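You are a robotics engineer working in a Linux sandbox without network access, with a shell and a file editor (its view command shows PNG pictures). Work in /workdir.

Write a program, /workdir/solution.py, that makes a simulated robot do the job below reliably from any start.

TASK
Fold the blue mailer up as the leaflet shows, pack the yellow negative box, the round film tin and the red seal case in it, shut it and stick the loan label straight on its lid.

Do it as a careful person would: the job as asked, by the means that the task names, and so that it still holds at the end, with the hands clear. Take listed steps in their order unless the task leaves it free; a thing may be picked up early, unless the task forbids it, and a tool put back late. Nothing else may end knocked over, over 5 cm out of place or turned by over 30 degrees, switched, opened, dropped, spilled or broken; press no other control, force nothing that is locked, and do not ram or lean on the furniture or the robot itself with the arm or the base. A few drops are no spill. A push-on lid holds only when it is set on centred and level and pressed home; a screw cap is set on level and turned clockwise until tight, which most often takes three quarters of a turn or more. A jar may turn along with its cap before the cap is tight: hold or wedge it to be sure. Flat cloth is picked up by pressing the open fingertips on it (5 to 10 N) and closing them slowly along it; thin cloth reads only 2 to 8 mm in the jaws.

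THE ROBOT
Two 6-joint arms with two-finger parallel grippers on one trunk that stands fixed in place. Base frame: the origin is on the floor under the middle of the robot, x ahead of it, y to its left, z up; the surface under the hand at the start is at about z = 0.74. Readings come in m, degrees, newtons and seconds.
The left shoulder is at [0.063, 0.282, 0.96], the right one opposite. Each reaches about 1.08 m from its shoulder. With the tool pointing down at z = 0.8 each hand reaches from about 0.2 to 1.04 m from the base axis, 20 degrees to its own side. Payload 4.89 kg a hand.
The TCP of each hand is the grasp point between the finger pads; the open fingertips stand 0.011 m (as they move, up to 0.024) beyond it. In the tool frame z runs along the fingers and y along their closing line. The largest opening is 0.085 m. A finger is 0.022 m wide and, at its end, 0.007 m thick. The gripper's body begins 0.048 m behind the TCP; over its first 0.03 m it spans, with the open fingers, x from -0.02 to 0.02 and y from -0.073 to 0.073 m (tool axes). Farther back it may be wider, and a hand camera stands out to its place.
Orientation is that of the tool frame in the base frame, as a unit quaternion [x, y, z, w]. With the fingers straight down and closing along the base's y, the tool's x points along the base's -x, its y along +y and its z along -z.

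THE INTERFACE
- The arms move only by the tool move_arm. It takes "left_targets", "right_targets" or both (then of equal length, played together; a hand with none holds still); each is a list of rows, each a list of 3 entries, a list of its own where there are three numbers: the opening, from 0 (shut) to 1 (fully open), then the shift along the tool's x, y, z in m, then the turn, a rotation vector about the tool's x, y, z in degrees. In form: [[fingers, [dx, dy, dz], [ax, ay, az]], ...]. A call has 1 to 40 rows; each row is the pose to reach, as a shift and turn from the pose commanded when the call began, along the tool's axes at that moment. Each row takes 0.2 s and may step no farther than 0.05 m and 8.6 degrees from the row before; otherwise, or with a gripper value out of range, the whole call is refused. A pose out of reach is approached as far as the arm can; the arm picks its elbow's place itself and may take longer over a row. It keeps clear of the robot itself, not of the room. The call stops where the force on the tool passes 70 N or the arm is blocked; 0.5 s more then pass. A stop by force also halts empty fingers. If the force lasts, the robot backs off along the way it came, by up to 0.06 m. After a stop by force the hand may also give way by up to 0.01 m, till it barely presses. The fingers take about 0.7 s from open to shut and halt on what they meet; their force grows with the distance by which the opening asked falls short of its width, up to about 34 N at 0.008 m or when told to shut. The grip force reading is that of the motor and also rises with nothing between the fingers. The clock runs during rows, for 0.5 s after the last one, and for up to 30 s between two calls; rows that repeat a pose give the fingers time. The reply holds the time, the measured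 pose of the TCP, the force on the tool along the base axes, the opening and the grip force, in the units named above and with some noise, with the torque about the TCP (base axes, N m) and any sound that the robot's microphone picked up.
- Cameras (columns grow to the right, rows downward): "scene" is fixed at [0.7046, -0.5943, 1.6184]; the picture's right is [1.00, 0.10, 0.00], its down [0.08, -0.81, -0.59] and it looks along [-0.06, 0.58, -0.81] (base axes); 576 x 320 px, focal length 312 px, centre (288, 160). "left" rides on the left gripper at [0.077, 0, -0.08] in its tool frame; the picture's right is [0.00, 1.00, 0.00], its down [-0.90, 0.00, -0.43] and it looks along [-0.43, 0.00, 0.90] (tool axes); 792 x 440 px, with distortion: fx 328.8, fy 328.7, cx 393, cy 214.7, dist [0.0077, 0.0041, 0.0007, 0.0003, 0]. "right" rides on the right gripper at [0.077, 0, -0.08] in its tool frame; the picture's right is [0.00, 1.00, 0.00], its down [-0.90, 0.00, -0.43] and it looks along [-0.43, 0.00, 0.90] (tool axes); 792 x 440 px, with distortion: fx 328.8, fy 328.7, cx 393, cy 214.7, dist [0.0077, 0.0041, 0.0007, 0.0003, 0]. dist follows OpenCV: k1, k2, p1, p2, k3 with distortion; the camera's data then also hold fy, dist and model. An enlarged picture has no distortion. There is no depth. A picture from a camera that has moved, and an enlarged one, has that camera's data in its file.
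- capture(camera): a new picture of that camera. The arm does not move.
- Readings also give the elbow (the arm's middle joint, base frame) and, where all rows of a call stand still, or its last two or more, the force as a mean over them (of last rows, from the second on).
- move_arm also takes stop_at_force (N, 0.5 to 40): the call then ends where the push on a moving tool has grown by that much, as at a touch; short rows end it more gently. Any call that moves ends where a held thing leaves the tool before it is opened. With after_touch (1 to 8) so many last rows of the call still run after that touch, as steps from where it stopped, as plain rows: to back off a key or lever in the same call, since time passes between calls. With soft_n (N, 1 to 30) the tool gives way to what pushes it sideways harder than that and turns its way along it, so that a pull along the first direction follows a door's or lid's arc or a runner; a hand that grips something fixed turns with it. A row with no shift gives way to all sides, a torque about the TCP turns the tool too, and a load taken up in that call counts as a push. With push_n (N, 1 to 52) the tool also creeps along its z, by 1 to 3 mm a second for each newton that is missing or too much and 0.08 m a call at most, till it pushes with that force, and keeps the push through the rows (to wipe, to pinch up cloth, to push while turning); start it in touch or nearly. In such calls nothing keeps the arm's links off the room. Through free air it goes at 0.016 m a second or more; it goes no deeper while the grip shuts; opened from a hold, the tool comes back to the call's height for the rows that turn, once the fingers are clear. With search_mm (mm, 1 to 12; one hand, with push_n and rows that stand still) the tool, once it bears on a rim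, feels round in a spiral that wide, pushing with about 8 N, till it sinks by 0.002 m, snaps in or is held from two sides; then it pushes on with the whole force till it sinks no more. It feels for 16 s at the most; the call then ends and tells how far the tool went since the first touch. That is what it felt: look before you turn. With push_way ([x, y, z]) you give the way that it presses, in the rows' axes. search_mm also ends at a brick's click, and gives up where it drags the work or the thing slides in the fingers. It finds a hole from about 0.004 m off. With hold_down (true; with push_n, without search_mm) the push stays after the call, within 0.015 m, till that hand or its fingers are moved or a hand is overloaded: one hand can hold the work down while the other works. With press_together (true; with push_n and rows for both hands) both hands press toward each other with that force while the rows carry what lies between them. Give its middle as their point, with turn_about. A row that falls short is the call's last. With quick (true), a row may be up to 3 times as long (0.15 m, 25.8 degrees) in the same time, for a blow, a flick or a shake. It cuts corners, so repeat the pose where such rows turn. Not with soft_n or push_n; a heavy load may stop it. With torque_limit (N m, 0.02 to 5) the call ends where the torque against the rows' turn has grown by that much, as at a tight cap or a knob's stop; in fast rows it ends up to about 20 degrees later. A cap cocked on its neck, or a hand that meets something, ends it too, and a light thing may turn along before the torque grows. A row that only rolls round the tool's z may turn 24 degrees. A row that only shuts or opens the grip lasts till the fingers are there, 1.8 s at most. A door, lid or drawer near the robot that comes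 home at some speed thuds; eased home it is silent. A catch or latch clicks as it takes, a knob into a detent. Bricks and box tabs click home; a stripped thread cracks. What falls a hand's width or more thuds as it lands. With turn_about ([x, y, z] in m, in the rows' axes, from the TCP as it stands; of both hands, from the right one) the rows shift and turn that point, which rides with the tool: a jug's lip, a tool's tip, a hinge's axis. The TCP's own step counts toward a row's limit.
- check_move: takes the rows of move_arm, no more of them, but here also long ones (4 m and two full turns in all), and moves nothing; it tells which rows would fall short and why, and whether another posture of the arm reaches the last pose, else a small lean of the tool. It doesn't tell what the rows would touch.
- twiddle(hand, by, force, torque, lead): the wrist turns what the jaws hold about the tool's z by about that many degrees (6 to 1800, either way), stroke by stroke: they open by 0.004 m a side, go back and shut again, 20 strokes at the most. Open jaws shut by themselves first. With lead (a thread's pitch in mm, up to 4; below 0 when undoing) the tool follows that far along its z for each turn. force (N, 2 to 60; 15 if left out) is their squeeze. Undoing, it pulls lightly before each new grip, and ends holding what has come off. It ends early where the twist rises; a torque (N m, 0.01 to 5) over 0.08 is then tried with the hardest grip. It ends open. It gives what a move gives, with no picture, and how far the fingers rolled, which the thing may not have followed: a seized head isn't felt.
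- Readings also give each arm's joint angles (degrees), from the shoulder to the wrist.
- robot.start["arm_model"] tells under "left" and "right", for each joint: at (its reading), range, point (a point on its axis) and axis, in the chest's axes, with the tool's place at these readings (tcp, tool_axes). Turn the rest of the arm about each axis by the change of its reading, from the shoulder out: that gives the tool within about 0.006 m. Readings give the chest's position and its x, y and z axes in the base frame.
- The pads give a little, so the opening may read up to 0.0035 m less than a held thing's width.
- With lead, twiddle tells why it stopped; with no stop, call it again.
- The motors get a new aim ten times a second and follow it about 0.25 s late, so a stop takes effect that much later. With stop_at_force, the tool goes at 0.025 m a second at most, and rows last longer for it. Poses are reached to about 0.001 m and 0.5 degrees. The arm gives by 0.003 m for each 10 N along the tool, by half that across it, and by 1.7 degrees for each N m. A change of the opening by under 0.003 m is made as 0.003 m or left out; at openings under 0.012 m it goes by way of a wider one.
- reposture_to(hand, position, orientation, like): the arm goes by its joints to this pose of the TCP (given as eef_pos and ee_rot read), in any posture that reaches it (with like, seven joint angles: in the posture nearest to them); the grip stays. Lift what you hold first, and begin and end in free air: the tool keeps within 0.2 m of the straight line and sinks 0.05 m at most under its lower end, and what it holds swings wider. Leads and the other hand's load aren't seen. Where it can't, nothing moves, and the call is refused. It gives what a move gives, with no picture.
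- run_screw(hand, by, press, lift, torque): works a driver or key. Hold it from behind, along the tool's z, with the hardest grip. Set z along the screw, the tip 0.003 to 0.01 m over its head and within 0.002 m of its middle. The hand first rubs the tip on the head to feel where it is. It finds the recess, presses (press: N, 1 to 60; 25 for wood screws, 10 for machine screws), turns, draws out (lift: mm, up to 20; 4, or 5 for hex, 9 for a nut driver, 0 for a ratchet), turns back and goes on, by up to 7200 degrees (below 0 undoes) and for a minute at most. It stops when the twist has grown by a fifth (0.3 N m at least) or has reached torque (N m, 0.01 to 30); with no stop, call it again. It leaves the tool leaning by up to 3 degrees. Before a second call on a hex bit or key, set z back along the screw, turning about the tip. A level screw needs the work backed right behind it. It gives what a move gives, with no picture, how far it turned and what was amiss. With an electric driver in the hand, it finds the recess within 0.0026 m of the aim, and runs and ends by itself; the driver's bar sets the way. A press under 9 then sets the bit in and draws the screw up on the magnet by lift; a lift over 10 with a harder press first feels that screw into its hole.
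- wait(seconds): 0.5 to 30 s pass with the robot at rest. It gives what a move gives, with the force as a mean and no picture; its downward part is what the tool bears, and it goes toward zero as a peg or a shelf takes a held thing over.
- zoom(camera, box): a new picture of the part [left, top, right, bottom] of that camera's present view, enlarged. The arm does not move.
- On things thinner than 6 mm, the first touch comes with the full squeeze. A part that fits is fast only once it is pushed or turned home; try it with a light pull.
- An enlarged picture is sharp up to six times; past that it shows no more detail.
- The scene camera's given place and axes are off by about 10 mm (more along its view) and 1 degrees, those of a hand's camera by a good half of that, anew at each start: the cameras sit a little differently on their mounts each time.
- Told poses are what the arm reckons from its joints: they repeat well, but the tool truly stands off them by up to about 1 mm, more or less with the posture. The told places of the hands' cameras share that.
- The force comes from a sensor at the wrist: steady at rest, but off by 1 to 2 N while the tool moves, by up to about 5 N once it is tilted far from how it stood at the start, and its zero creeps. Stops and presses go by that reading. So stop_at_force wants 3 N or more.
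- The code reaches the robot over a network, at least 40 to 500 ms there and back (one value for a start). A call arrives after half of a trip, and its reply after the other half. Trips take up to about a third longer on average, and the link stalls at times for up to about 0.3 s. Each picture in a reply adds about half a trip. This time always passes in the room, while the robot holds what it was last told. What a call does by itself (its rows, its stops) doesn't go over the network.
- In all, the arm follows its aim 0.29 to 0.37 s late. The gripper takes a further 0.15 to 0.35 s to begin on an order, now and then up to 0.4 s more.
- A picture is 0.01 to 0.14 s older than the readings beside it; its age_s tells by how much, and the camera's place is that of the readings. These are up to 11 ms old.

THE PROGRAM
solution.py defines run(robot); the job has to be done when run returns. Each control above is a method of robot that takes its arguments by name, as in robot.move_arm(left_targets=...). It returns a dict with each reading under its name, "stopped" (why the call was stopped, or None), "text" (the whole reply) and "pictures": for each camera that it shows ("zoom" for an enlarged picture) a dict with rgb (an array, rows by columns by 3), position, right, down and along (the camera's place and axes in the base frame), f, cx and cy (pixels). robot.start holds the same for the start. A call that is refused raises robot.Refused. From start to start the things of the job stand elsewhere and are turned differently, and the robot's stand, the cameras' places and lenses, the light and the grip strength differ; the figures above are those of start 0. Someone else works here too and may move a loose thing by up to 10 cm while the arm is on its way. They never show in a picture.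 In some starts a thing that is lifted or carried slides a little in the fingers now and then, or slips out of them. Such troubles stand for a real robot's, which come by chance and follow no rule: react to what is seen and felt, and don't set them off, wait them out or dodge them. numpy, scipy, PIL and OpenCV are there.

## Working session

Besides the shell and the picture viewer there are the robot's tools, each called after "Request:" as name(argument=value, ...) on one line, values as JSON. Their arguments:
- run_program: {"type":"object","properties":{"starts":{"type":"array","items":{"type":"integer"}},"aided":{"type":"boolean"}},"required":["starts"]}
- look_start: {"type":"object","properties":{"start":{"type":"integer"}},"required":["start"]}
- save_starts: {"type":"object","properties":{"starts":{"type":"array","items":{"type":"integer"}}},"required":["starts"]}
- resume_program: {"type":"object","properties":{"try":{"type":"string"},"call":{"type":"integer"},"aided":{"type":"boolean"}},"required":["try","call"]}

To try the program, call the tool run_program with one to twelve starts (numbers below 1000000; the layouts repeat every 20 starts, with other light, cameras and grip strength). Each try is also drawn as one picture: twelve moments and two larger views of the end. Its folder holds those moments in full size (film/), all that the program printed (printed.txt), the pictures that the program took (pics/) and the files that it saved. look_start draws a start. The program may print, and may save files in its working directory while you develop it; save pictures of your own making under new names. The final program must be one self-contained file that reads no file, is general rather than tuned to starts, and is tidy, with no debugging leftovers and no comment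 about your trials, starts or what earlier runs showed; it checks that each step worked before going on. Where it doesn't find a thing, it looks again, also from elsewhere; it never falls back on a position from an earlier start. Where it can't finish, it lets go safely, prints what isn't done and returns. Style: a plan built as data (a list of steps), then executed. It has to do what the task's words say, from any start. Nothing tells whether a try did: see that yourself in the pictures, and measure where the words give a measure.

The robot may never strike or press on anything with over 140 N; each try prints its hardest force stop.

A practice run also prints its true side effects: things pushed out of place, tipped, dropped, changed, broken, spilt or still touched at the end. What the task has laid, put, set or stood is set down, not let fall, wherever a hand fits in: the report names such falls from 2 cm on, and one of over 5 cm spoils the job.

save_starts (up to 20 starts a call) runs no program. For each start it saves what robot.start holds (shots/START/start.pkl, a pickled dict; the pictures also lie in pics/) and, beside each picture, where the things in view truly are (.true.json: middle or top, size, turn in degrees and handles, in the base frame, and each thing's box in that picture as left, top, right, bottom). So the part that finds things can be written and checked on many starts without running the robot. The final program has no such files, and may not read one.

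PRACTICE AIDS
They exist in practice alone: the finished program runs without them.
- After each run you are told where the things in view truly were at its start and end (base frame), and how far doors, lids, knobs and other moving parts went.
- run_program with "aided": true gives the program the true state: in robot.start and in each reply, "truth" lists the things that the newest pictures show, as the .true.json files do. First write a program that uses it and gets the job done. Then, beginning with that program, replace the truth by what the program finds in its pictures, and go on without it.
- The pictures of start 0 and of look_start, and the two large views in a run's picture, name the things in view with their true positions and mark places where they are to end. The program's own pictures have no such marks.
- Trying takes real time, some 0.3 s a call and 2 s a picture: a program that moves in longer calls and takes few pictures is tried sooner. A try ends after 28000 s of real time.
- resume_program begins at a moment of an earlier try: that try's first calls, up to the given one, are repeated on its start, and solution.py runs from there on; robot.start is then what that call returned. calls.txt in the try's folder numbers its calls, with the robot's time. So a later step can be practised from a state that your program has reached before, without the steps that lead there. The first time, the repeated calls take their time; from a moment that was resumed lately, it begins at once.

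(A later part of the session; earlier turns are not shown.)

Request:
run_program(starts=[52060,8147,66603,410284,73326,2468,190913,35577,808091,12342,94718,567895], aided=false)

```text
start 52060: the program ran to its end; ended at 1058 s after 399 calls; force stops 0; side effects: none; picture: runs/060_start52060/film.png
truly, at the start (base frame, m): blue mailer middle [0.624, -0.036, 0.741], turned -112.0 degrees; yellow negative box middle [0.538, 0.319, 0.753], turned 92.0 degrees; blue mailer inside top [0.628, -0.037, 0.743], turned -112.0 degrees; round film tin middle [0.619, 0.321, 0.753], turned 92.0 degrees; red seal case middle [0.7, 0.323, 0.753], turned 92.0 degrees; loan label middle [0.66, -0.345, 0.815], turned -94.0 degrees; pine loan tray middle [0.618, 0.321, 0.745], turned 92.0 degrees; blue mailer right outer wall middle [0.572, -0.166, 0.741], turned to 0.0 degrees (shut 90.0, open 0.0); blue mailer right front ear middle [0.49, -0.124, 0.741], turned to -0.0 degrees (shut 90.0, open 0.0); blue mailer right wall top middle [0.559, -0.198, 0.741], turned to 0.0 degrees (shut 90.0, open 0.0); blue mailer left front ear middle [0.588, 0.121, 0.741], turned to -0.0 degrees (shut 90.0, open 0.0); blue mailer right inner wall middle [0.547, -0.23, 0.741], turned to 0.0 degrees (shut 90.0, open 0.0); blue mailer front wall middle [0.538, -0.001, 0.741], turned to 0.0 degrees (shut 90.0, open 0.0); blue mailer right back ear middle [0.66, -0.193, 0.741], turned to 0.0 degrees (shut 90.0, open 0.0); blue mailer left inner wall middle [0.702, 0.159, 0.741], turned to 0.0 degrees (shut 90.0, open 0.0); blue mailer left wall top middle [0.689, 0.127, 0.741], turned to 0.0 degrees (shut 90.0, open 0.0)
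truly, at the end (base frame, m): loan label middle [0.594, -0.046, 0.804], turned -92.0 degrees; blue mailer right wall top middle [0.589, -0.134, 0.805], turned to 82.1 degrees (shut 90.0, open 0.0); blue mailer left wall top middle [0.595, 0.076, 0.805], turned to 84.6 degrees (shut 90.0, open 0.0); blue mailer right lid wing middle [0.59, -0.126, 0.779], turned to 90.9 degrees (shut 90.0, open 0.0); blue mailer left lid wing middle [0.596, 0.067, 0.779], turned to 91.0 degrees (shut 90.0, open 0.0); blue mailer right outer wall middle [0.589, -0.138, 0.773], turned to 89.6 degrees (shut 90.0, open 0.0); blue mailer right inner wall middle [0.589, -0.13, 0.774], turned to 97.2 degrees (shut 90.0, open 0.0); blue mailer left outer wall middle [0.596, 0.079, 0.773], turned to 89.6 degrees (shut 90.0, open 0.0); blue mailer left inner wall middle [0.595, 0.072, 0.774], turned to 94.7 degrees (shut 90.0, open 0.0); blue mailer lid middle [0.593, -0.029, 0.802], turned to 91.5 degrees (shut 90.0, open 0.0); blue mailer front wall middle [0.531, -0.027, 0.773], turned to 89.4 degrees (shut 90.0, open 0.0); label feeder middle [0.696, -0.347, 0.777], turned -94.0 degrees; blue mailer tuck flap middle [0.534, -0.027, 0.772], turned to 88.1 degrees (shut 90.0, open 0.0); blue mailer back wall middle [0.653, -0.031, 0.773], turned to 90.7 degrees (shut 90.0, open 0.0); pine loan tray middle [0.618, 0.321, 0.745], turned 92.0 degrees
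truly, parts that move: blue mailer right outer wall turns from 90 (shut) to 0 (open) degrees: 0 at the start, 0 to 90.5 on the way, 89.6 at the end; blue mailer right front ear turns from 90 (shut) to 0 (open) degrees: -0 at the start, -64.8 to 172 on the way, 89.5 at the end; blue mailer right wall top turns from 90 (shut) to 0 (open) degrees: 0 at the start, -0.5 to 83.4 on the way, 82.1 at the end; blue mailer left front ear turns from 90 (shut) to 0 (open) degrees: -0 at the start, -66.5 to 172 on the way, 89.5 at the end; blue mailer right inner wall turns from 90 (shut) to 0 (open) degrees: 0 at the start, 0 to 140 on the way, 97.2 at the end; blue mailer front wall turns from 90 (shut) to 0 (open) degrees: 0 at the start, 0 to 157.4 on the way, 89.4 at the end; blue mailer right back ear turns from 90 (shut) to 0 (open) degrees: 0 at the start, -59.8 to 170.4 on the way, 89.6 at the end; blue mailer left inner wall turns from 90 (shut) to 0 (open) degrees: 0 at the start, 0 to 139.8 on the way, 94.7 at the end
Hitch in "roll the right wall in": the edge has slipped off the finger
All done.

start 8147: the program ran to its end; ended at 967 s after 383 calls; force stops 0; side effects: none; picture: runs/060_start8147/film.png
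truly, at the start (base frame, m): blue mailer middle [0.617, -0.091, 0.741], turned -64.0 degrees; yellow negative box middle [0.72, 0.295, 0.753], turned -90.0 degrees; blue mailer inside top [0.62, -0.09, 0.743], turned -64.0 degrees; round film tin middle [0.639, 0.295, 0.753], turned -90.0 degrees; red seal case middle [0.558, 0.295, 0.753], turned -90.0 degrees; loan label middle [0.655, -0.434, 0.815], turned -78.0 degrees; blue mailer right inner wall middle [0.707, -0.28, 0.741], turned to 0.0 degrees (shut 90.0, open 0.0); blue mailer right wall top middle [0.693, -0.249, 0.741], turned to 0.0 degrees (shut 90.0, open 0.0); label feeder middle [0.691, -0.426, 0.777], turned -78.0 degrees; blue mailer right outer wall middle [0.677, -0.218, 0.741], turned to 0.0 degrees (shut 90.0, open 0.0); blue mailer right back ear middle [0.757, -0.171, 0.741], turned to 0.0 degrees (shut 90.0, open 0.0); pine loan tray middle [0.64, 0.295, 0.745], turned -90.0 degrees; blue mailer right front ear middle [0.591, -0.251, 0.741], turned to -0.0 degrees (shut 90.0, open 0.0); blue mailer right lid wing middle [0.836, -0.12, 0.741], turned to 0.0 degrees (shut 90.0, open 0.0); small yellow t-shirt middle [0.899, 0.453, 0.783], its own corners (two of the hem, then the upper outer ends) [[0.836, 0.465, 0.747], [0.915, 0.477, 0.747], [0.922, 0.385, 0.766], [0.843, 0.51, 0.746]], the middle of its top edge [0.99, 0.398, 0.746], 15% lying open; blue mailer back wall middle [0.701, -0.051, 0.741], turned to 0.0 degrees (shut 90.0, open 0.0)
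truly, at the end (base frame, m): loan label middle [0.591, -0.076, 0.804], turned -89.0 degrees; blue mailer left wall top middle [0.588, 0.046, 0.805], turned to 79.4 degrees (shut 90.0, open 0.0); blue mailer right wall top middle [0.59, -0.164, 0.805], turned to 83.7 degrees (shut 90.0, open 0.0); blue mailer left lid wing middle [0.589, 0.038, 0.779], turned to 90.5 degrees (shut 90.0, open 0.0); blue mailer right lid wing middle [0.591, -0.156, 0.779], turned to 90.8 degrees (shut 90.0, open 0.0); blue mailer left outer wall middle [0.588, 0.049, 0.773], turned to 89.7 degrees (shut 90.0, open 0.0); blue mailer right outer wall middle [0.59, -0.168, 0.773], turned to 89.6 degrees (shut 90.0, open 0.0); blue mailer left inner wall middle [0.588, 0.042, 0.775], turned to 99.9 degrees (shut 90.0, open 0.0); blue mailer right inner wall middle [0.59, -0.16, 0.774], turned to 95.6 degrees (shut 90.0, open 0.0); blue mailer lid middle [0.59, -0.059, 0.802], turned to 91.5 degrees (shut 90.0, open 0.0); blue mailer front wall middle [0.527, -0.06, 0.773], turned to 89.4 degrees (shut 90.0, open 0.0); blue mailer tuck flap middle [0.53, -0.06, 0.772], turned to 88.1 degrees (shut 90.0, open 0.0); blue mailer back wall middle [0.65, -0.058, 0.773], turned to 90.7 degrees (shut 90.0, open 0.0); label feeder middle [0.691, -0.426, 0.777], turned -78.0 degrees; pine loan tray middle [0.64, 0.295, 0.745], turned -90.0 degrees
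truly, parts that move: blue mailer right inner wall turns from 90 (shut) to 0 (open) degrees: 0 at the start, 0 to 140.1 on the way, 95.6 at the end; blue mailer right wall top turns from 90 (shut) to 0 (open) degrees: 0 at the start, -0.6 to 85 on the way, 83.7 at the end; blue mailer right outer wall turns from 90 (shut) to 0 (open) degrees: 0 at the start, 0 to 90.5 on the way, 89.6 at the end; blue mailer right back ear turns from 90 (shut) to 0 (open) degrees: 0 at the start, -61.7 to 170.6 on the way, 89.6 at the end; blue mailer right front ear turns from 90 (shut) to 0 (open) degrees: -0 at the start, -65.7 to 172 on the way, 89.5 at the end; blue mailer right lid wing turns from 90 (shut) to 0 (open) degrees: 0 at the start, 0 to 172 on the way, 90.8 at the end; blue mailer back wall turns from 90 (shut) to 0 (open) degrees: 0 at the start, 0 to 155.9 on the way, 90.7 at the end; blue mailer front wall turns from 90 (shut) to 0 (open) degrees: 0 at the start, 0 to 157.4 on the way, 89.4 at the end
All done.

start 66603: the program ran to its end; ended at 995 s after 407 calls; force stops 0; side effects: none; picture: runs/060_start66603/film.png
truly, at the start (base frame, m): blue mailer middle [0.468, 0.038, 0.741], turned -101.0 degrees; yellow negative box middle [0.62, 0.395, 0.753], turned -90.0 degrees; blue mailer inside top [0.472, 0.038, 0.743], turned -101.0 degrees; round film tin middle [0.539, 0.395, 0.753], turned -90.0 degrees; red seal case middle [0.458, 0.395, 0.753], turned -90.0 degrees; loan label middle [0.574, -0.287, 0.815], turned -91.0 degrees; blue mailer back wall middle [0.56, 0.021, 0.741], turned to 0.0 degrees (shut 90.0, open 0.0); blue mailer lid middle [0.65, 0.004, 0.741], turned to 0.0 degrees (shut 90.0, open 0.0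); blue mailer right back ear middle [0.534, -0.109, 0.741], turned to 0.0 degrees (shut 90.0, open 0.0); blue mailer right lid wing middle [0.628, -0.115, 0.741], turned to 0.0 degrees (shut 90.0, open 0.0); pine loan tray middle [0.54, 0.395, 0.745], turned -90.0 degrees; blue mailer right outer wall middle [0.442, -0.099, 0.741], turned to 0.0 degrees (shut 90.0, open 0.0); blue mailer left back ear middle [0.583, 0.151, 0.741], turned to 0.0 degrees (shut 90.0, open 0.0); blue mailer right wall top middle [0.436, -0.133, 0.741], turned to 0.0 degrees (shut 90.0, open 0.0); blue mailer tuck flap middle [0.736, -0.013, 0.741], turned to -0.0 degrees (shut 90.0, open 0.0); blue mailer left lid wing middle [0.673, 0.122, 0.741], turned to 0.0 degrees (shut 90.0, open 0.0)
truly, at the end (base frame, m): loan label middle [0.582, 0.062, 0.804], turned -90.0 degrees; blue mailer left wall top middle [0.578, 0.186, 0.805], turned to 87.5 degrees (shut 90.0, open 0.0); blue mailer right wall top middle [0.581, -0.025, 0.805], turned to 79.5 degrees (shut 90.0, open 0.0); blue mailer left lid wing middle [0.579, 0.177, 0.779], turned to 90.1 degrees (shut 90.0, open 0.0); blue mailer right lid wing middle [0.581, -0.016, 0.779], turned to 90.4 degrees (shut 90.0, open 0.0); blue mailer left outer wall middle [0.578, 0.189, 0.773], turned to 89.6 degrees (shut 90.0, open 0.0); blue mailer right outer wall middle [0.581, -0.028, 0.773], turned to 89.7 degrees (shut 90.0, open 0.0); blue mailer right inner wall middle [0.581, -0.021, 0.775], turned to 99.7 degrees (shut 90.0, open 0.0); blue mailer left inner wall middle [0.578, 0.182, 0.774], turned to 91.8 degrees (shut 90.0, open 0.0); blue mailer lid middle [0.58, 0.081, 0.802], turned to 91.5 degrees (shut 90.0, open 0.0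); blue mailer front wall middle [0.518, 0.08, 0.773], turned to 89.4 degrees (shut 90.0, open 0.0); blue mailer tuck flap middle [0.521, 0.08, 0.772], turned to 88.1 degrees (shut 90.0, open 0.0); label feeder middle [0.611, -0.288, 0.777], turned -91.0 degrees; blue mailer back wall middle [0.64, 0.081, 0.773], turned to 90.7 degrees (shut 90.0, open 0.0); pine loan tray middle [0.54, 0.395, 0.745], turned -90.0 degrees
truly, parts that move: blue mailer back wall turns from 90 (shut) to 0 (open) degrees: 0 at the start, 0 to 156.1 on the way, 90.7 at the end; blue mailer lid turns from 90 (shut) to 0 (open) degrees: 0 at the start, -43.3 to 91.5 on the way, 91.5 at the end; blue mailer right back ear turns from 90 (shut) to 0 (open) degrees: 0 at the start, -34.1 to 171.4 on the way, 89.6 at the end; blue mailer right lid wing turns from 90 (shut) to 0 (open) degrees: 0 at the start, 0 to 172 on the way, 90.4 at the end; blue mailer right outer wall turns from 90 (shut) to 0 (open) degrees: 0 at the start, 0 to 90.4 on the way, 89.7 at the end; blue mailer left back ear turns from 90 (shut) to 0 (open) degrees: 0 at the start, -62.5 to 169 on the way, 89.5 at the end; blue mailer right wall top turns from 90 (shut) to 0 (open) degrees: 0 at the start, -0.7 to 80.8 on the way, 79.5 at the end; blue mailer tuck flap turns from 90 (shut) to 0 (open) degrees: -0 at the start, -0 to 110.8 on the way, 88.1 at the end
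Hitch in "pack the round film tin": stopped in row 14 (left hand): the held thing left the tool; the commanded pose is now the measured one
All done.

start 410284: the program ran to its end; ended at 999 s after 394 calls; force stops 0; side effects: none; picture: runs/060_start410284/film.png
truly, at the start (base frame, m): blue mailer middle [0.612, 0.018, 0.741], turned -60.0 degrees; yellow negative box middle [0.67, 0.345, 0.753], turned -90.0 degrees; blue mailer inside top [0.615, 0.02, 0.743], turned -60.0 degrees; round film tin middle [0.589, 0.345, 0.753], turned -90.0 degrees; red seal case middle [0.508, 0.345, 0.753], turned -90.0 degrees; loan label middle [0.579, -0.391, 0.815], turned -71.0 degrees; pine loan tray middle [0.59, 0.345, 0.745], turned -90.0 degrees; blue mailer right front ear middle [0.599, -0.142, 0.741], turned to -0.0 degrees (shut 90.0, open 0.0); blue mailer front wall middle [0.531, -0.028, 0.741], turned to 0.0 degrees (shut 90.0, open 0.0); blue mailer right outer wall middle [0.682, -0.103, 0.741], turned to 0.0 degrees (shut 90.0, open 0.0); blue mailer right wall top middle [0.7, -0.133, 0.741], turned to 0.0 degrees (shut 90.0, open 0.0); small yellow t-shirt middle [0.849, 0.503, 0.783], its own corners (two of the hem, then the upper outer ends) [[0.786, 0.515, 0.747], [0.865, 0.527, 0.747], [0.872, 0.435, 0.766], [0.793, 0.56, 0.746]], the middle of its top edge [0.94, 0.448, 0.746], 15% lying open; blue mailer right inner wall middle [0.717, -0.162, 0.741], turned to 0.0 degrees (shut 90.0, open 0.0); small linen hamper middle [0.845, 0.502, 0.785], turned -90.0 degrees; blue mailer left front ear middle [0.466, 0.087, 0.741], turned to -0.0 degrees (shut 90.0, open 0.0); blue mailer right back ear middle [0.757,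 -0.05, 0.741], turned to 0.0 degrees (shut 90.0, open 0.0)
truly, at the end (base frame, m): loan label middle [0.597, -0.039, 0.804], turned -91.0 degrees; blue mailer left wall top middle [0.595, 0.086, 0.805], turned to 79.3 degrees (shut 90.0, open 0.0); blue mailer right wall top middle [0.595, -0.125, 0.805], turned to 82.8 degrees (shut 90.0, open 0.0); blue mailer left lid wing middle [0.596, 0.077, 0.779], turned to 90.8 degrees (shut 90.0, open 0.0); blue mailer right lid wing middle [0.596, -0.116, 0.779], turned to 91.1 degrees (shut 90.0, open 0.0); blue mailer left outer wall middle [0.595, 0.089, 0.773], turned to 89.7 degrees (shut 90.0, open 0.0); blue mailer left inner wall middle [0.595, 0.082, 0.775], turned to 100.0 degrees (shut 90.0, open 0.0); blue mailer right outer wall middle [0.595, -0.128, 0.773], turned to 89.6 degrees (shut 90.0, open 0.0); blue mailer right inner wall middle [0.595, -0.121, 0.774], turned to 96.4 degrees (shut 90.0, open 0.0); blue mailer lid middle [0.596, -0.02, 0.802], turned to 91.5 degrees (shut 90.0, open 0.0); label feeder middle [0.614, -0.379, 0.777], turned -71.0 degrees; blue mailer front wall middle [0.533, -0.02, 0.773], turned to 89.4 degrees (shut 90.0, open 0.0); blue mailer tuck flap middle [0.536, -0.02, 0.772], turned to 88.1 degrees (shut 90.0, open 0.0); blue mailer back wall middle [0.656, -0.019, 0.773], turned to 90.7 degrees (shut 90.0, open 0.0); pine loan tray middle [0.59, 0.345, 0.745], turned -90.0 degrees
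truly, parts that move: blue mailer right front ear turns from 90 (shut) to 0 (open) degrees: -0 at the start, -63.9 to 172 on the way, 89.5 at the end; blue mailer front wall turns from 90 (shut) to 0 (open) degrees: 0 at the start, 0 to 157.2 on the way, 89.4 at the end; blue mailer right outer wall turns from 90 (shut) to 0 (open) degrees: 0 at the start, 0 to 90.5 on the way, 89.6 at the end; blue mailer right wall top turns from 90 (shut) to 0 (open) degrees: 0 at the start, -0.7 to 84.2 on the way, 82.8 at the end; blue mailer right inner wall turns from 90 (shut) to 0 (open) degrees: 0 at the start, 0 to 140.6 on the way, 96.4 at the end; blue mailer left front ear turns from 90 (shut) to 0 (open) degrees: -0 at the start, -65.9 to 171.5 on the way, 89.6 at the end; blue mailer right back ear turns from 90 (shut) to 0 (open) degrees: 0 at the start, -33 to 169.4 on the way, 89.6 at the end; blue mailer left back ear turns from 90 (shut) to 0 (open) degrees: 0 at the start, -60.8 to 169.1 on the way, 89.6 at the end
All done.

start 73326: the program ran to its end; ended at 1239 s after 443 calls; force stops 0; side effects: none; picture: runs/060_start73326/film.png
truly, at the start (base frame, m): blue mailer middle [0.654, -0.052, 0.741], turned -94.0 degrees; yellow negative box middle [0.72, 0.295, 0.753], turned -90.0 degrees; blue mailer inside top [0.658, -0.052, 0.743], turned -94.0 degrees; round film tin middle [0.639, 0.295, 0.753], turned -90.0 degrees; red seal case middle [0.558, 0.295, 0.753], turned -90.0 degrees; loan label middle [0.679, -0.428, 0.815], turned -93.0 degrees; blue mailer right outer wall middle [0.645, -0.191, 0.741], turned to 0.0 degrees (shut 90.0, open 0.0); blue mailer right wall top middle [0.642, -0.226, 0.741], turned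 to 0.0 degrees (shut 90.0, open 0.0); blue mailer right inner wall middle [0.64, -0.26, 0.741], turned to 0.0 degrees (shut 90.0, open 0.0); blue mailer right back ear middle [0.737, -0.19, 0.741], turned to 0.0 degrees (shut 90.0, open 0.0); blue mailer right front ear middle [0.554, -0.178, 0.741], turned to -0.0 degrees (shut 90.0, open 0.0); blue mailer right lid wing middle [0.831, -0.184, 0.741], turned to 0.0 degrees (shut 90.0, open 0.0); blue mailer back wall middle [0.747, -0.058, 0.741], turned to 0.0 degrees (shut 90.0, open 0.0); label feeder middle [0.716, -0.43, 0.777], turned -93.0 degrees; blue mailer front wall middle [0.561, -0.046, 0.741], turned to 0.0 degrees (shut 90.0, open 0.0); pine loan tray middle [0.64, 0.295, 0.745], turned -90.0 degrees
truly, at the end (base frame, m): loan label middle [0.598, -0.079, 0.804], turned -94.0 degrees; blue mailer right wall top middle [0.589, -0.167, 0.805], turned to 81.4 degrees (shut 90.0, open 0.0); blue mailer left wall top middle [0.602, 0.043, 0.805], turned to 79.4 degrees (shut 90.0, open 0.0); blue mailer right lid wing middle [0.591, -0.158, 0.779], turned to 91.7 degrees (shut 90.0, open 0.0); blue mailer left lid wing middle [0.602, 0.035, 0.779], turned to 91.6 degrees (shut 90.0, open 0.0); blue mailer right outer wall middle [0.589, -0.17, 0.773], turned to 89.6 degrees (shut 90.0, open 0.0); blue mailer right inner wall middle [0.59, -0.163, 0.775], turned to 97.8 degrees (shut 90.0, open 0.0); blue mailer left outer wall middle [0.602, 0.047, 0.773], turned to 89.7 degrees (shut 90.0, open 0.0); blue mailer left inner wall middle [0.601, 0.04, 0.775], turned to 99.8 degrees (shut 90.0, open 0.0); blue mailer lid middle [0.596, -0.062, 0.802], turned to 91.5 degrees (shut 90.0, open 0.0); blue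 mailer front wall middle [0.534, -0.058, 0.773], turned to 89.4 degrees (shut 90.0, open 0.0); blue mailer tuck flap middle [0.537, -0.058, 0.772], turned to 88.1 degrees (shut 90.0, open 0.0); blue mailer back wall middle [0.657, -0.065, 0.773], turned to 90.7 degrees (shut 90.0, open 0.0); pine loan tray middle [0.639, 0.295, 0.745], turned -90.0 degrees; label feeder middle [0.716, -0.43, 0.777], turned -92.0 degrees
truly, parts that move: blue mailer right outer wall turns from 90 (shut) to 0 (open) degrees: 0 at the start, 0 to 90.5 on the way, 89.6 at the end; blue mailer right wall top turns from 90 (shut) to 0 (open) degrees: 0 at the start, -0.2 to 82.8 on the way, 81.4 at the end; blue mailer right inner wall turns from 90 (shut) to 0 (open) degrees: 0 at the start, 0 to 140.9 on the way, 97.8 at the end; blue mailer right back ear turns from 90 (shut) to 0 (open) degrees: 0 at the start, -61.9 to 168.4 on the way, 89.6 at the end; blue mailer right front ear turns from 90 (shut) to 0 (open) degrees: -0 at the start, -64.8 to 172 on the way, 89.6 at the end; blue mailer right lid wing turns from 90 (shut) to 0 (open) degrees: 0 at the start, 0 to 172 on the way, 91.7 at the end; blue mailer back wall turns from 90 (shut) to 0 (open) degrees: 0 at the start, 0 to 155.9 on the way, 90.7 at the end; blue mailer front wall turns from 90 (shut) to 0 (open) degrees: 0 at the start, 0 to 157.5 on the way, 89.4 at the end
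Hitch in "fold the front wall up": the edge has slipped off the finger
Hitch in "fold the front wall up": the edge has slipped off the finger
Hitch in "roll the right wall in": the edge has slipped off the finger
Hitch in "pack the round film tin": something is in the way beside the round film tin
All done.

start 2468: the program ran to its end; ended at 971 s after 392 calls; force stops 0; side effects: none; picture: runs/060_start2468/film.png
truly, at the start (base frame, m): blue mailer middle [0.539, -0.015, 0.741], turned -111.0 degrees; yellow negative box middle [0.67, 0.345, 0.753], turned -90.0 degrees; blue mailer inside top [0.542, -0.016, 0.743], turned -111.0 degrees; round film tin middle [0.589, 0.345, 0.753], turned -90.0 degrees; red seal case middle [0.508, 0.345, 0.753], turned -90.0 degrees; loan label middle [0.619, -0.337, 0.815], turned -83.0 degrees; blue mailer right back ear middle [0.576, -0.172, 0.741], turned to 0.0 degrees (shut 90.0, open 0.0); blue mailer right outer wall middle [0.488, -0.145, 0.741], turned to 0.0 degrees (shut 90.0, open 0.0); blue mailer right wall top middle [0.475, -0.178, 0.741], turned to 0.0 degrees (shut 90.0, open 0.0); blue mailer right inner wall middle [0.463, -0.21, 0.741], turned to 0.0 degrees (shut 90.0, open 0.0); blue mailer right lid wing middle [0.668, -0.194, 0.741], turned to 0.0 degrees (shut 90.0, open 0.0); label feeder middle [0.656, -0.333, 0.777], turned -83.0 degrees; blue mailer right front ear middle [0.405, -0.105, 0.741], turned to -0.0 degrees (shut 90.0, open 0.0); blue mailer back wall middle [0.625, -0.049, 0.741], turned to 0.0 degrees (shut 90.0, open 0.0); pine loan tray middle [0.59, 0.345, 0.745], turned -90.0 degrees; blue mailer lid middle [0.711, -0.082, 0.741], turned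 to 0.0 degrees (shut 90.0, open 0.0)
truly, at the end (base frame, m): loan label middle [0.597, -0.032, 0.804], turned -89.0 degrees; blue mailer right wall top middle [0.596, -0.121, 0.805], turned to 84.7 degrees (shut 90.0, open 0.0); blue mailer left wall top middle [0.595, 0.089, 0.805], turned to 82.8 degrees (shut 90.0, open 0.0); blue mailer right lid wing middle [0.597, -0.113, 0.779], turned to 90.2 degrees (shut 90.0, open 0.0); blue mailer left lid wing middle [0.596, 0.081, 0.779], turned to 90.3 degrees (shut 90.0, open 0.0); blue mailer right outer wall middle [0.596, -0.125, 0.773], turned to 89.6 degrees (shut 90.0, open 0.0); blue mailer right inner wall middle [0.596, -0.117, 0.774], turned to 94.7 degrees (shut 90.0, open 0.0); blue mailer left outer wall middle [0.595, 0.093, 0.773], turned to 89.6 degrees (shut 90.0, open 0.0); blue mailer left inner wall middle [0.595, 0.085, 0.774], turned to 96.5 degrees (shut 90.0, open 0.0); blue mailer lid middle [0.596, -0.016, 0.802], turned to 91.5 degrees (shut 90.0, open 0.0); label feeder middle [0.656, -0.333, 0.777], turned -83.0 degrees; blue mailer front wall middle [0.534, -0.016, 0.773], turned to 89.4 degrees (shut 90.0, open 0.0); blue mailer tuck flap middle [0.537, -0.016, 0.772], turned to 88.1 degrees (shut 90.0, open 0.0); blue mailer back wall middle [0.657, -0.016, 0.773], turned to 90.7 degrees (shut 90.0, open 0.0); pine loan tray middle [0.59, 0.345, 0.745], turned -90.0 degrees
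truly, parts that move: blue mailer right back ear turns from 90 (shut) to 0 (open) degrees: 0 at the start, -61.2 to 167.2 on the way, 89.6 at the end; blue mailer right outer wall turns from 90 (shut) to 0 (open) degrees: 0 at the start, 0 to 90.5 on the way, 89.6 at the end; blue mailer right wall top turns from 90 (shut) to 0 (open) degrees: 0 at the start, -0.7 to 86 on the way, 84.7 at the end; blue mailer right inner wall turns from 90 (shut) to 0 (open) degrees: 0 at the start, 0 to 141.1 on the way, 94.7 at the end; blue mailer right lid wing turns from 90 (shut) to 0 (open) degrees: 0 at the start, 0 to 172 on the way, 90.2 at the end; blue mailer right front ear turns from 90 (shut) to 0 (open) degrees: -0 at the start, -65 to 172 on the way, 89.5 at the end; blue mailer back wall turns from 90 (shut) to 0 (open) degrees: 0 at the start, 0 to 155.7 on the way, 90.7 at the end; blue mailer lid turns from 90 (shut) to 0 (open) degrees: 0 at the start, -43.2 to 91.5 on the way, 91.5 at the end
All done.

start 190913: the program ran to its end; ended at 992 s after 381 calls; force stops 0; side effects: none; picture: runs/060_start190913/film.png
truly, at the start (base frame, m): blue mailer middle [0.656, -0.049, 0.741], turned -110.0 degrees; yellow negative box middle [0.77, 0.345, 0.753], turned -90.0 degrees; blue mailer inside top [0.66, -0.05, 0.743], turned -110.0 degrees; round film tin middle [0.689, 0.345, 0.753], turned -90.0 degrees; red seal case middle [0.608, 0.345, 0.753], turned -90.0 degrees; loan label middle [0.704, -0.366, 0.815], turned -89.0 degrees; blue mailer right outer wall middle [0.609, -0.181, 0.741], turned to 0.0 degrees (shut 90.0, open 0.0); blue mailer right wall top middle [0.598, -0.214, 0.742], turned to 0.0 degrees (shut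 90.0, open 0.0); blue mailer right front ear middle [0.525, -0.143, 0.741], turned to 0.0 degrees (shut 90.0, open 0.0); blue mailer right inner wall middle [0.586, -0.246, 0.742], turned to 0.0 degrees (shut 90.0, open 0.0); pine loan tray middle [0.69, 0.345, 0.745], turned -90.0 degrees; blue mailer right back ear middle [0.698, -0.204, 0.741], turned to 0.0 degrees (shut 90.0, open 0.0); blue mailer front wall middle [0.569, -0.018, 0.741], turned to 0.0 degrees (shut 90.0, open 0.0); blue mailer back wall middle [0.744, -0.08, 0.741], turned to 0.0 degrees (shut 90.0, open 0.0); blue mailer left front ear middle [0.614, 0.107, 0.742], turned to 0.0 degrees (shut 90.0, open 0.0); label feeder middle [0.741, -0.365, 0.777], turned -89.0 degrees
truly, at the end (base frame, m): loan label middle [0.63, -0.041, 0.804], turned -90.0 degrees; blue mailer left wall top middle [0.624, 0.08, 0.805], turned to 84.0 degrees (shut 90.0, open 0.0); blue mailer right wall top middle [0.629, -0.13, 0.805], turned to 80.5 degrees (shut 90.0, open 0.0); blue mailer left lid wing middle [0.625, 0.072, 0.779], turned to 90.5 degrees (shut 90.0, open 0.0); blue mailer right lid wing middle [0.629, -0.121, 0.779], turned to 90.8 degrees (shut 90.0, open 0.0); blue mailer left outer wall middle [0.624, 0.084, 0.773], turned to 89.6 degrees (shut 90.0, open 0.0); blue mailer right outer wall middle [0.629, -0.133, 0.773], turned to 89.6 degrees (shut 90.0, open 0.0); blue mailer left inner wall middle [0.624, 0.077, 0.774], turned to 95.3 degrees (shut 90.0, open 0.0); blue mailer right inner wall middle [0.629, -0.126, 0.775], turned to 98.7 degrees (shut 90.0, open 0.0); blue mailer lid middle [0.627, -0.025, 0.802], turned to 91.5 degrees (shut 90.0, open 0.0); blue mailer front wall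 middle [0.564, -0.026, 0.773], turned to 89.4 degrees (shut 90.0, open 0.0); blue mailer tuck flap middle [0.567, -0.026, 0.772], turned to 88.1 degrees (shut 90.0, open 0.0); blue mailer back wall middle [0.687, -0.023, 0.773], turned to 90.7 degrees (shut 90.0, open 0.0); label feeder middle [0.741, -0.365, 0.777], turned -89.0 degrees; pine loan tray middle [0.689, 0.345, 0.745], turned -90.0 degrees
truly, parts that move: blue mailer right outer wall turns from 90 (shut) to 0 (open) degrees: 0 at the start, 0 to 90.5 on the way, 89.6 at the end; blue mailer right wall top turns from 90 (shut) to 0 (open) degrees: 0 at the start, -0.6 to 81.8 on the way, 80.5 at the end; blue mailer right front ear turns from 90 (shut) to 0 (open) degrees: 0 at the start, -63.4 to 172 on the way, 89.6 at the end; blue mailer right inner wall turns from 90 (shut) to 0 (open) degrees: 0 at the start, 0 to 141.2 on the way, 98.7 at the end; blue mailer right back ear turns from 90 (shut) to 0 (open) degrees: 0 at the start, -61.6 to 169.3 on the way, 89.6 at the end; blue mailer front wall turns from 90 (shut) to 0 (open) degrees: 0 at the start, 0 to 156.9 on the way, 89.4 at the end; blue mailer back wall turns from 90 (shut) to 0 (open) degrees: 0 at the start, 0 to 155.8 on the way, 90.7 at the end; blue mailer left front ear turns from 90 (shut) to 0 (open) degrees: 0 at the start, -64.9 to 172 on the way, 89.5 at the end
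All done.

start 35577: the program ran to its end; ended at 956 s after 377 calls; force stops 0; side effects: none; picture: runs/060_start35577/film.png
truly, at the start (base frame, m): blue mailer middle [0.647, 0.0, 0.741], turned -79.0 degrees; yellow negative box middle [0.77, 0.345, 0.753], turned -90.0 degrees; blue mailer inside top [0.65, 0.0, 0.743], turned -79.0 degrees; round film tin middle [0.689, 0.345, 0.753], turned -90.0 degrees; red seal case middle [0.608, 0.345, 0.753], turned -90.0 degrees; loan label middle [0.711, -0.365, 0.815], turned -76.0 degrees; blue mailer right inner wall middle [0.685, -0.206, 0.741], turned to 0.0 degrees (shut 90.0, open 0.0); blue mailer right wall top middle [0.679, -0.172, 0.741], turned to 0.0 degrees (shut 90.0, open 0.0); blue mailer right front ear middle [0.581, -0.147, 0.741], turned to -0.0 degrees (shut 90.0, open 0.0); blue mailer right outer wall middle [0.672, -0.138, 0.741], turned to 0.0 degrees (shut 90.0, open 0.0); label feeder middle [0.747, -0.357, 0.777], turned -76.0 degrees; pine loan tray middle [0.69, 0.345, 0.745], turned -90.0 degrees; blue mailer left inner wall middle [0.608, 0.205, 0.741], turned to 0.0 degrees (shut 90.0, open 0.0); blue mailer right back ear middle [0.761, -0.114, 0.741], turned to 0.0 degrees (shut 90.0, open 0.0); blue mailer left wall top middle [0.614, 0.171, 0.741], turned to 0.0 degrees (shut 90.0, open 0.0); blue mailer left outer wall middle [0.621, 0.137, 0.741], turned to 0.0 degrees (shut 90.0, open 0.0)
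truly, at the end (base frame, m): loan label middle [0.664, -0.011, 0.804], turned -79.0 degrees; blue mailer right wall top middle [0.684, -0.099, 0.805], turned to 81.6 degrees (shut 90.0, open 0.0); blue mailer left wall top middle [0.637, 0.107, 0.805], turned to 82.7 degrees (shut 90.0, open 0.0); blue mailer right lid wing middle [0.683, -0.09, 0.779], turned to 90.5 degrees (shut 90.0, open 0.0); blue mailer left lid wing middle [0.64, 0.099, 0.779], turned to 89.8 degrees (shut 90.0, open 0.0); blue mailer right outer wall middle [0.684, -0.102, 0.773], turned to 89.6 degrees (shut 90.0, open 0.0); blue mailer right inner wall middle [0.683, -0.095, 0.774], turned to 97.7 degrees (shut 90.0, open 0.0); blue mailer left outer wall middle [0.636, 0.11, 0.773], turned to 89.6 degrees (shut 90.0, open 0.0); blue mailer left inner wall middle [0.638, 0.103, 0.774], turned to 96.6 degrees (shut 90.0, open 0.0); blue mailer lid middle [0.661, 0.004, 0.802], turned to 91.5 degrees (shut 90.0, open 0.0); blue mailer front wall middle [0.6, -0.01, 0.773], turned to 89.4 degrees (shut 90.0, open 0.0); blue mailer tuck flap middle [0.603, -0.009, 0.772], turned to 88.1 degrees (shut 90.0, open 0.0); label feeder middle [0.747, -0.357, 0.777], turned -76.0 degrees; blue mailer back wall middle [0.72, 0.017, 0.773], turned to 90.7 degrees (shut 90.0, open 0.0); pine loan tray middle [0.689, 0.345, 0.745], turned -90.0 degrees
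truly, parts that move: blue mailer right inner wall turns from 90 (shut) to 0 (open) degrees: 0 at the start, 0 to 140.8 on the way, 97.7 at the end; blue mailer right wall top turns from 90 (shut) to 0 (open) degrees: 0 at the start, -0.6 to 82.8 on the way, 81.6 at the end; blue mailer right front ear turns from 90 (shut) to 0 (open) degrees: -0 at the start, -64.3 to 172 on the way, 89.5 at the end; blue mailer right outer wall turns from 90 (shut) to 0 (open) degrees: 0 at the start, 0 to 90.5 on the way, 89.6 at the end; blue mailer left inner wall turns from 90 (shut) to 0 (open) degrees: 0 at the start, 0 to 139.3 on the way, 96.6 at the end; blue mailer right back ear turns from 90 (shut) to 0 (open) degrees: 0 at the start, -32.5 to 167.4 on the way, 89.6 at the end; blue mailer left wall top turns from 90 (shut) to 0 (open) degrees: 0 at the start, -0.7 to 84.1 on the way, 82.7 at the end; blue mailer left outer wall turns from 90 (shut) to 0 (open) degrees: 0 at the start, 0 to 90.5 on the way, 89.6 at the end
Hitch in "roll the right wall in": the edge has slipped off the finger
All done.

start 808091: the program ran to its end; ended at 1000 s after 423 calls; force stops 0; side effects: none; picture: runs/060_start808091/film.png
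truly, at the start (base frame, m): blue mailer middle [0.552, 0.132, 0.741], turned -122.0 degrees; yellow negative box middle [0.502, 0.542, 0.753], turned 11.0 degrees; blue mailer inside top [0.555, 0.13, 0.743], turned -122.0 degrees; round film tin middle [0.516, 0.462, 0.753], turned 11.0 degrees; red seal case middle [0.531, 0.382, 0.753], turned 11.0 degrees; loan label middle [0.592, -0.265, 0.815], turned -97.0 degrees; blue mailer right back ear middle [0.559, -0.029, 0.741], turned to 0.0 degrees (shut 90.0, open 0.0); blue mailer right outer wall middle [0.478, 0.013, 0.741], turned to 0.0 degrees (shut 90.0, open 0.0); blue mailer back wall middle [0.631, 0.083, 0.741], turned to 0.0 degrees (shut 90.0, open 0.0); blue mailer right wall top middle [0.459, -0.017, 0.741], turned to 0.0 degrees (shut 90.0, open 0.0); blue mailer right lid wing middle [0.645, -0.068, 0.741], turned to 0.0 degrees (shut 90.0, open 0.0); blue mailer right inner wall middle [0.441, -0.046, 0.741], turned to 0.0 degrees (shut 90.0, open 0.0); blue mailer lid middle [0.708, 0.034, 0.741], turned to 0.0 degrees (shut 90.0, open 0.0); blue mailer right front ear middle [0.404, 0.068, 0.741], turned to -0.0 degrees (shut 90.0, open 0.0); blue mailer front wall middle [0.473, 0.181, 0.741], turned to 0.0 degrees (shut 90.0, open 0.0); blue mailer tuck flap middle [0.783, -0.012, 0.741], turned to -0.0 degrees (shut 90.0, open 0.0)
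truly, at the end (base frame, m): loan label middle [0.596, 0.04, 0.804], turned -91.0 degrees; blue mailer left wall top middle [0.595, 0.162, 0.805], turned to 79.2 degrees (shut 90.0, open 0.0); blue mailer right wall top middle [0.594, -0.048, 0.805], turned to 80.3 degrees (shut 90.0, open 0.0); blue mailer left lid wing middle [0.596, 0.154, 0.779], turned to 90.3 degrees (shut 90.0, open 0.0); blue mailer right lid wing middle [0.595, -0.04, 0.779], turned to 90.2 degrees (shut 90.0, open 0.0); blue mailer left outer wall middle [0.595, 0.166, 0.773], turned to 89.7 degrees (shut 90.0, open 0.0); blue mailer left inner wall middle [0.595, 0.159, 0.775], turned to 100.0 degrees (shut 90.0, open 0.0); blue mailer right outer wall middle [0.594, -0.051, 0.773], turned to 89.6 degrees (shut 90.0, open 0.0); blue mailer right inner wall middle [0.594, -0.044, 0.775], turned to 99.0 degrees (shut 90.0, open 0.0); blue mailer lid middle [0.595, 0.057, 0.802], turned to 91.5 degrees (shut 90.0, open 0.0); label feeder middle [0.628, -0.269, 0.777], turned -97.0 degrees; blue mailer front wall middle [0.533, 0.058, 0.773], turned to 89.4 degrees (shut 90.0, open 0.0); blue mailer tuck flap middle [0.536, 0.058, 0.772], turned to 88.1 degrees (shut 90.0, open 0.0); blue mailer back wall middle [0.656, 0.057, 0.773], turned to 90.7 degrees (shut 90.0, open 0.0); pine loan tray middle [0.516, 0.462, 0.745], turned 11.0 degrees
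truly, parts that move: blue mailer right back ear turns from 90 (shut) to 0 (open) degrees: 0 at the start, -62.6 to 167.9 on the way, 89.6 at the end; blue mailer right outer wall turns from 90 (shut) to 0 (open) degrees: 0 at the start, 0 to 90.5 on the way, 89.6 at the end; blue mailer back wall turns from 90 (shut) to 0 (open) degrees: 0 at the start, 0 to 156.1 on the way, 90.7 at the end; blue mailer right wall top turns from 90 (shut) to 0 (open) degrees: 0 at the start, 0 to 81.6 on the way, 80.3 at the end; blue mailer right lid wing turns from 90 (shut) to 0 (open) degrees: 0 at the start, 0 to 172 on the way, 90.2 at the end; blue mailer right inner wall turns from 90 (shut) to 0 (open) degrees: 0 at the start, 0 to 140.6 on the way, 99 at the end; blue mailer lid turns from 90 (shut) to 0 (open) degrees: 0 at the start, -43.1 to 91.5 on the way, 91.5 at the end; blue mailer right front ear turns from 90 (shut) to 0 (open) degrees: -0 at the start, -65.2 to 172 on the way, 89.6 at the end
Hitch in "pack the round film tin": the round film tin is out of sight
Hitch in "pack the round film tin": the round film tin is out of sight
All done.

start 12342: the program ran to its end; ended at 995 s after 401 calls; force stops 0; side effects: none; picture: runs/060_start12342/film.png
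truly, at the start (base frame, m): blue mailer middle [0.551, -0.099, 0.741], turned -109.0 degrees; yellow negative box middle [0.67, 0.245, 0.753], turned -90.0 degrees; blue mailer inside top [0.555, -0.1, 0.743], turned -109.0 degrees; round film tin middle [0.589, 0.245, 0.753], turned -90.0 degrees; red seal case middle [0.508, 0.245, 0.753], turned -90.0 degrees; loan label middle [0.625, -0.392, 0.815], turned -126.0 degrees; blue mailer right back ear middle [0.595, -0.254, 0.741], turned to 0.0 degrees (shut 90.0, open 0.0); blue mailer right outer wall middle [0.506, -0.231, 0.741], turned to 0.0 degrees (shut 90.0, open 0.0); blue mailer right wall top middle [0.494, -0.264, 0.741], turned to 0.0 degrees (shut 90.0, open 0.0); blue mailer back wall middle [0.639, -0.129, 0.741], turned to 0.0 degrees (shut 90.0, open 0.0); blue mailer right lid wing middle [0.687, -0.273, 0.741], turned to 0.0 degrees (shut 90.0, open 0.0); blue mailer right inner wall middle [0.483, -0.297, 0.741], turned to 0.0 degrees (shut 90.0, open 0.0); blue mailer lid middle [0.725, -0.159, 0.741], turned to 0.0 degrees (shut 90.0, open 0.0); label feeder middle [0.655, -0.414, 0.777], turned -126.0 degrees; blue mailer right front ear middle [0.421, -0.194, 0.741], turned to -0.0 degrees (shut 90.0, open 0.0); pine loan tray middle [0.59, 0.245, 0.745], turned -90.0 degrees
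truly, at the end (base frame, m): loan label middle [0.597, -0.133, 0.804], turned -90.0 degrees; blue mailer left wall top middle [0.593, -0.009, 0.805], turned to 82.2 degrees (shut 90.0, open 0.0); blue mailer right wall top middle [0.595, -0.219, 0.805], turned to 87.9 degrees (shut 90.0, open 0.0); blue mailer left lid wing middle [0.594, -0.017, 0.779], turned to 90.4 degrees (shut 90.0, open 0.0); blue mailer right lid wing middle [0.596, -0.211, 0.779], turned to 90.8 degrees (shut 90.0, open 0.0); blue mailer left outer wall middle [0.593, -0.005, 0.773], turned to 89.6 degrees (shut 90.0, open 0.0); blue mailer left inner wall middle [0.593, -0.013, 0.774], turned to 97.1 degrees (shut 90.0, open 0.0); blue mailer right outer wall middle [0.595, -0.222, 0.773], turned to 89.6 degrees (shut 90.0, open 0.0); blue mailer right inner wall middle [0.595, -0.215, 0.774], turned to 91.4 degrees (shut 90.0, open 0.0); blue mailer lid middle [0.595, -0.114, 0.802], turned to 91.5 degrees (shut 90.0, open 0.0); label feeder middle [0.647, -0.415, 0.777], turned -120.0 degrees; blue mailer front wall middle [0.533, -0.115, 0.773], turned to 89.4 degrees (shut 90.0, open 0.0); blue mailer tuck flap middle [0.536, -0.114, 0.772], turned to 88.1 degrees (shut 90.0, open 0.0); blue mailer back wall middle [0.655, -0.113, 0.773], turned to 90.7 degrees (shut 90.0, open 0.0); pine loan tray middle [0.589, 0.245, 0.745], turned -90.0 degrees
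truly, parts that move: blue mailer right back ear turns from 90 (shut) to 0 (open) degrees: 0 at the start, -62.7 to 171.3 on the way, 89.6 at the end; blue mailer right outer wall turns from 90 (shut) to 0 (open) degrees: 0 at the start, 0 to 90.5 on the way, 89.6 at the end; blue mailer right wall top turns from 90 (shut) to 0 (open) degrees: 0 at the start, -0.6 to 89.2 on the way, 87.9 at the end; blue mailer back wall turns from 90 (shut) to 0 (open) degrees: 0 at the start, 0 to 156.1 on the way, 90.7 at the end; blue mailer right lid wing turns from 90 (shut) to 0 (open) degrees: 0 at the start, 0 to 172 on the way, 90.8 at the end; blue mailer right inner wall turns from 90 (shut) to 0 (open) degrees: 0 at the start, 0 to 141.1 on the way, 91.4 at the end; blue mailer lid turns from 90 (shut) to 0 (open) degrees: 0 at the start, -44.1 to 91.5 on the way, 91.5 at the end; blue mailer right front ear turns from 90 (shut) to 0 (open) degrees: -0 at the start, -63.1 to 172 on the way, 89.5 at the end
All done.

start 94718: the program ran to its end; ended at 1053 s after 391 calls; force stops 0; side effects: none; picture: runs/060_start94718/film.png
truly, at the start (base frame, m): blue mailer middle [0.524, 0.107, 0.741], turned -77.0 degrees; yellow negative box middle [0.477, 0.469, 0.753], turned 77.0 degrees; blue mailer inside top [0.528, 0.108, 0.743], turned -77.0 degrees; round film tin middle [0.556, 0.451, 0.753], turned 77.0 degrees; red seal case middle [0.635, 0.432, 0.753], turned 77.0 degrees; loan label middle [0.574, -0.291, 0.815], turned -65.0 degrees; pine loan tray middle [0.555, 0.451, 0.745], turned 77.0 degrees; blue mailer right wall top middle [0.563, -0.063, 0.741], turned to 0.0 degrees (shut 90.0, open 0.0); blue mailer right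 outer wall middle [0.555, -0.029, 0.741], turned to 0.0 degrees (shut 90.0, open 0.0); blue mailer right inner wall middle [0.57, -0.097, 0.741], turned to 0.0 degrees (shut 90.0, open 0.0); blue mailer left inner wall middle [0.477, 0.311, 0.741], turned to 0.0 degrees (shut 90.0, open 0.0); blue mailer right front ear middle [0.464, -0.042, 0.741], turned to -0.0 degrees (shut 90.0, open 0.0); blue mailer left wall top middle [0.485, 0.278, 0.741], turned to 0.0 degrees (shut 90.0, open 0.0); blue mailer right back ear middle [0.643, -0.001, 0.741], turned to 0.0 degrees (shut 90.0, open 0.0); blue mailer left back ear middle [0.584, 0.257, 0.741], turned to 0.0 degrees (shut 90.0, open 0.0); blue mailer left outer wall middle [0.493, 0.244, 0.741], turned to 0.0 degrees (shut 90.0, open 0.0)
truly, at the end (base frame, m): loan label middle [0.58, 0.096, 0.804], turned -89.0 degrees; blue mailer left wall top middle [0.579, 0.217, 0.805], turned to 80.5 degrees (shut 90.0, open 0.0); blue mailer right wall top middle [0.58, 0.006, 0.805], turned to 79.5 degrees (shut 90.0, open 0.0); blue mailer left lid wing middle [0.58, 0.208, 0.779], turned to 91.2 degrees (shut 90.0, open 0.0); blue mailer right lid wing middle [0.581, 0.015, 0.779], turned to 91.3 degrees (shut 90.0, open 0.0); blue mailer left outer wall middle [0.579, 0.22, 0.773], turned to 89.6 degrees (shut 90.0, open 0.0); blue mailer right outer wall middle [0.58, 0.003, 0.773], turned to 89.7 degrees (shut 90.0, open 0.0); blue mailer right inner wall middle [0.58, 0.01, 0.775], turned to 99.7 degrees (shut 90.0, open 0.0); blue mailer left inner wall middle [0.579, 0.213, 0.775], turned to 98.7 degrees (shut 90.0, open 0.0); blue mailer lid middle [0.58, 0.112, 0.802], turned to 91.5 degrees (shut 90.0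, open 0.0); blue mailer front wall middle [0.518, 0.111, 0.773], turned to 89.4 degrees (shut 90.0, open 0.0); blue mailer tuck flap middle [0.521, 0.111, 0.772], turned to 88.1 degrees (shut 90.0, open 0.0); blue mailer back wall middle [0.641, 0.112, 0.773], turned to 90.7 degrees (shut 90.0, open 0.0); label feeder middle [0.608, -0.275, 0.777], turned -65.0 degrees; pine loan tray middle [0.556, 0.451, 0.745], turned 77.0 degrees
truly, parts that move: blue mailer right wall top turns from 90 (shut) to 0 (open) degrees: 0 at the start, -0.7 to 80.8 on the way, 79.5 at the end; blue mailer right outer wall turns from 90 (shut) to 0 (open) degrees: 0 at the start, 0 to 90.5 on the way, 89.7 at the end; blue mailer right inner wall turns from 90 (shut) to 0 (open) degrees: 0 at the start, 0 to 141.2 on the way, 99.7 at the end; blue mailer left inner wall turns from 90 (shut) to 0 (open) degrees: 0 at the start, 0 to 141 on the way, 98.7 at the end; blue mailer right front ear turns from 90 (shut) to 0 (open) degrees: -0 at the start, -63.5 to 172 on the way, 89.6 at the end; blue mailer left wall top turns from 90 (shut) to 0 (open) degrees: 0 at the start, -0.7 to 81.8 on the way, 80.5 at the end; blue mailer right back ear turns from 90 (shut) to 0 (open) degrees: 0 at the start, -32.8 to 168 on the way, 89.6 at the end; blue mailer left back ear turns from 90 (shut) to 0 (open) degrees: 0 at the start, -60.5 to 169.5 on the way, 89.6 at the end
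Hitch in "pack the round film tin": the round film tin is not gripped right
All done.

start 567895: the program ran to its end; ended at 965 s after 372 calls; force stops 0; side effects: none; picture: runs/060_start567895/film.png
truly, at the start (base frame, m): blue mailer middle [0.566, -0.048, 0.741], turned -102.0 degrees; yellow negative box middle [0.708, 0.273, 0.753], turned -92.0 degrees; blue mailer inside top [0.57, -0.049, 0.743], turned -102.0 degrees; round film tin middle [0.627, 0.276, 0.753], turned -92.0 degrees; red seal case middle [0.546, 0.279, 0.753], turned -92.0 degrees; loan label middle [0.536, -0.405, 0.815], turned -94.0 degrees; label feeder middle [0.573, -0.408, 0.777], turned -94.0 degrees; blue mailer right back ear middle [0.629, -0.197, 0.741], turned to 0.0 degrees (shut 90.0, open 0.0); blue mailer right inner wall middle [0.523, -0.253, 0.741], turned to 0.0 degrees (shut 90.0, open 0.0); blue mailer right wall top middle [0.53, -0.219, 0.741], turned to 0.0 degrees (shut 90.0, open 0.0); blue mailer right outer wall middle [0.537, -0.185, 0.741], turned to 0.0 degrees (shut 90.0, open 0.0); blue mailer right lid wing middle [0.723, -0.204, 0.741], turned to 0.0 degrees (shut 90.0, open 0.0); blue mailer right front ear middle [0.449, -0.159, 0.741], turned to -0.0 degrees (shut 90.0, open 0.0); blue mailer back wall middle [0.658, -0.067, 0.741], turned to 0.0 degrees (shut 90.0, open 0.0); pine loan tray middle [0.628, 0.276, 0.745], turned -92.0 degrees; blue mailer lid middle [0.747, -0.086, 0.741], turned to 0.0 degrees (shut 90.0, open 0.0)
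truly, at the end (base frame, m): loan label middle [0.678, -0.114, 0.804], turned -88.0 degrees; blue mailer left wall top middle [0.675, 0.011, 0.805], turned to 80.3 degrees (shut 90.0, open 0.0); blue mailer right wall top middle [0.681, -0.2, 0.805], turned to 80.8 degrees (shut 90.0, open 0.0); blue mailer left lid wing middle [0.676, 0.002, 0.779], turned to 90.8 degrees (shut 90.0, open 0.0); blue mailer right lid wing middle [0.681, -0.191, 0.779], turned to 90.6 degrees (shut 90.0, open 0.0); blue mailer left outer wall middle [0.674, 0.014, 0.773], turned to 89.6 degrees (shut 90.0, open 0.0); blue mailer right outer wall middle [0.681, -0.203, 0.773], turned to 89.6 degrees (shut 90.0, open 0.0); blue mailer left inner wall middle [0.675, 0.007, 0.775], turned to 98.9 degrees (shut 90.0, open 0.0); blue mailer right inner wall middle [0.681, -0.196, 0.775], turned to 98.5 degrees (shut 90.0, open 0.0); blue mailer lid middle [0.679, -0.094, 0.802], turned to 91.5 degrees (shut 90.0, open 0.0); label feeder middle [0.573, -0.408, 0.777], turned -94.0 degrees; blue mailer front wall middle [0.616, -0.096, 0.773], turned to 89.4 degrees (shut 90.0, open 0.0); blue mailer tuck flap middle [0.619, -0.096, 0.772], turned to 88.1 degrees (shut 90.0, open 0.0); blue mailer back wall middle [0.739, -0.093, 0.773], turned to 90.7 degrees (shut 90.0, open 0.0); pine loan tray middle [0.628, 0.276, 0.745], turned -92.0 degrees; mailer leaflet middle [0.983, -0.038, 0.873], turned -83.0 degrees
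truly, parts that move: blue mailer right back ear turns from 90 (shut) to 0 (open) degrees: 0 at the start, -60.5 to 169.9 on the way, 89.6 at the end; blue mailer right inner wall turns from 90 (shut) to 0 (open) degrees: 0 at the start, 0 to 140 on the way, 98.5 at the end; blue mailer right wall top turns from 90 (shut) to 0 (open) degrees: 0 at the start, -0.8 to 82.1 on the way, 80.8 at the end; blue mailer right outer wall turns from 90 (shut) to 0 (open) degrees: 0 at the start, 0 to 90.5 on the way, 89.6 at the end; blue mailer right lid wing turns from 90 (shut) to 0 (open) degrees: 0 at the start, 0 to 172 on the way, 90.6 at the end; blue mailer right front ear turns from 90 (shut) to 0 (open) degrees: -0 at the start, -62.7 to 172 on the way, 89.6 at the end; blue mailer back wall turns from 90 (shut) to 0 (open) degrees: 0 at the start, 0 to 155.5 on the way, 90.7 at the end; blue mailer lid turns from 90 (shut) to 0 (open) degrees: 0 at the start, -42.7 to 91.5 on the way, 91.5 at the end
All done.
```

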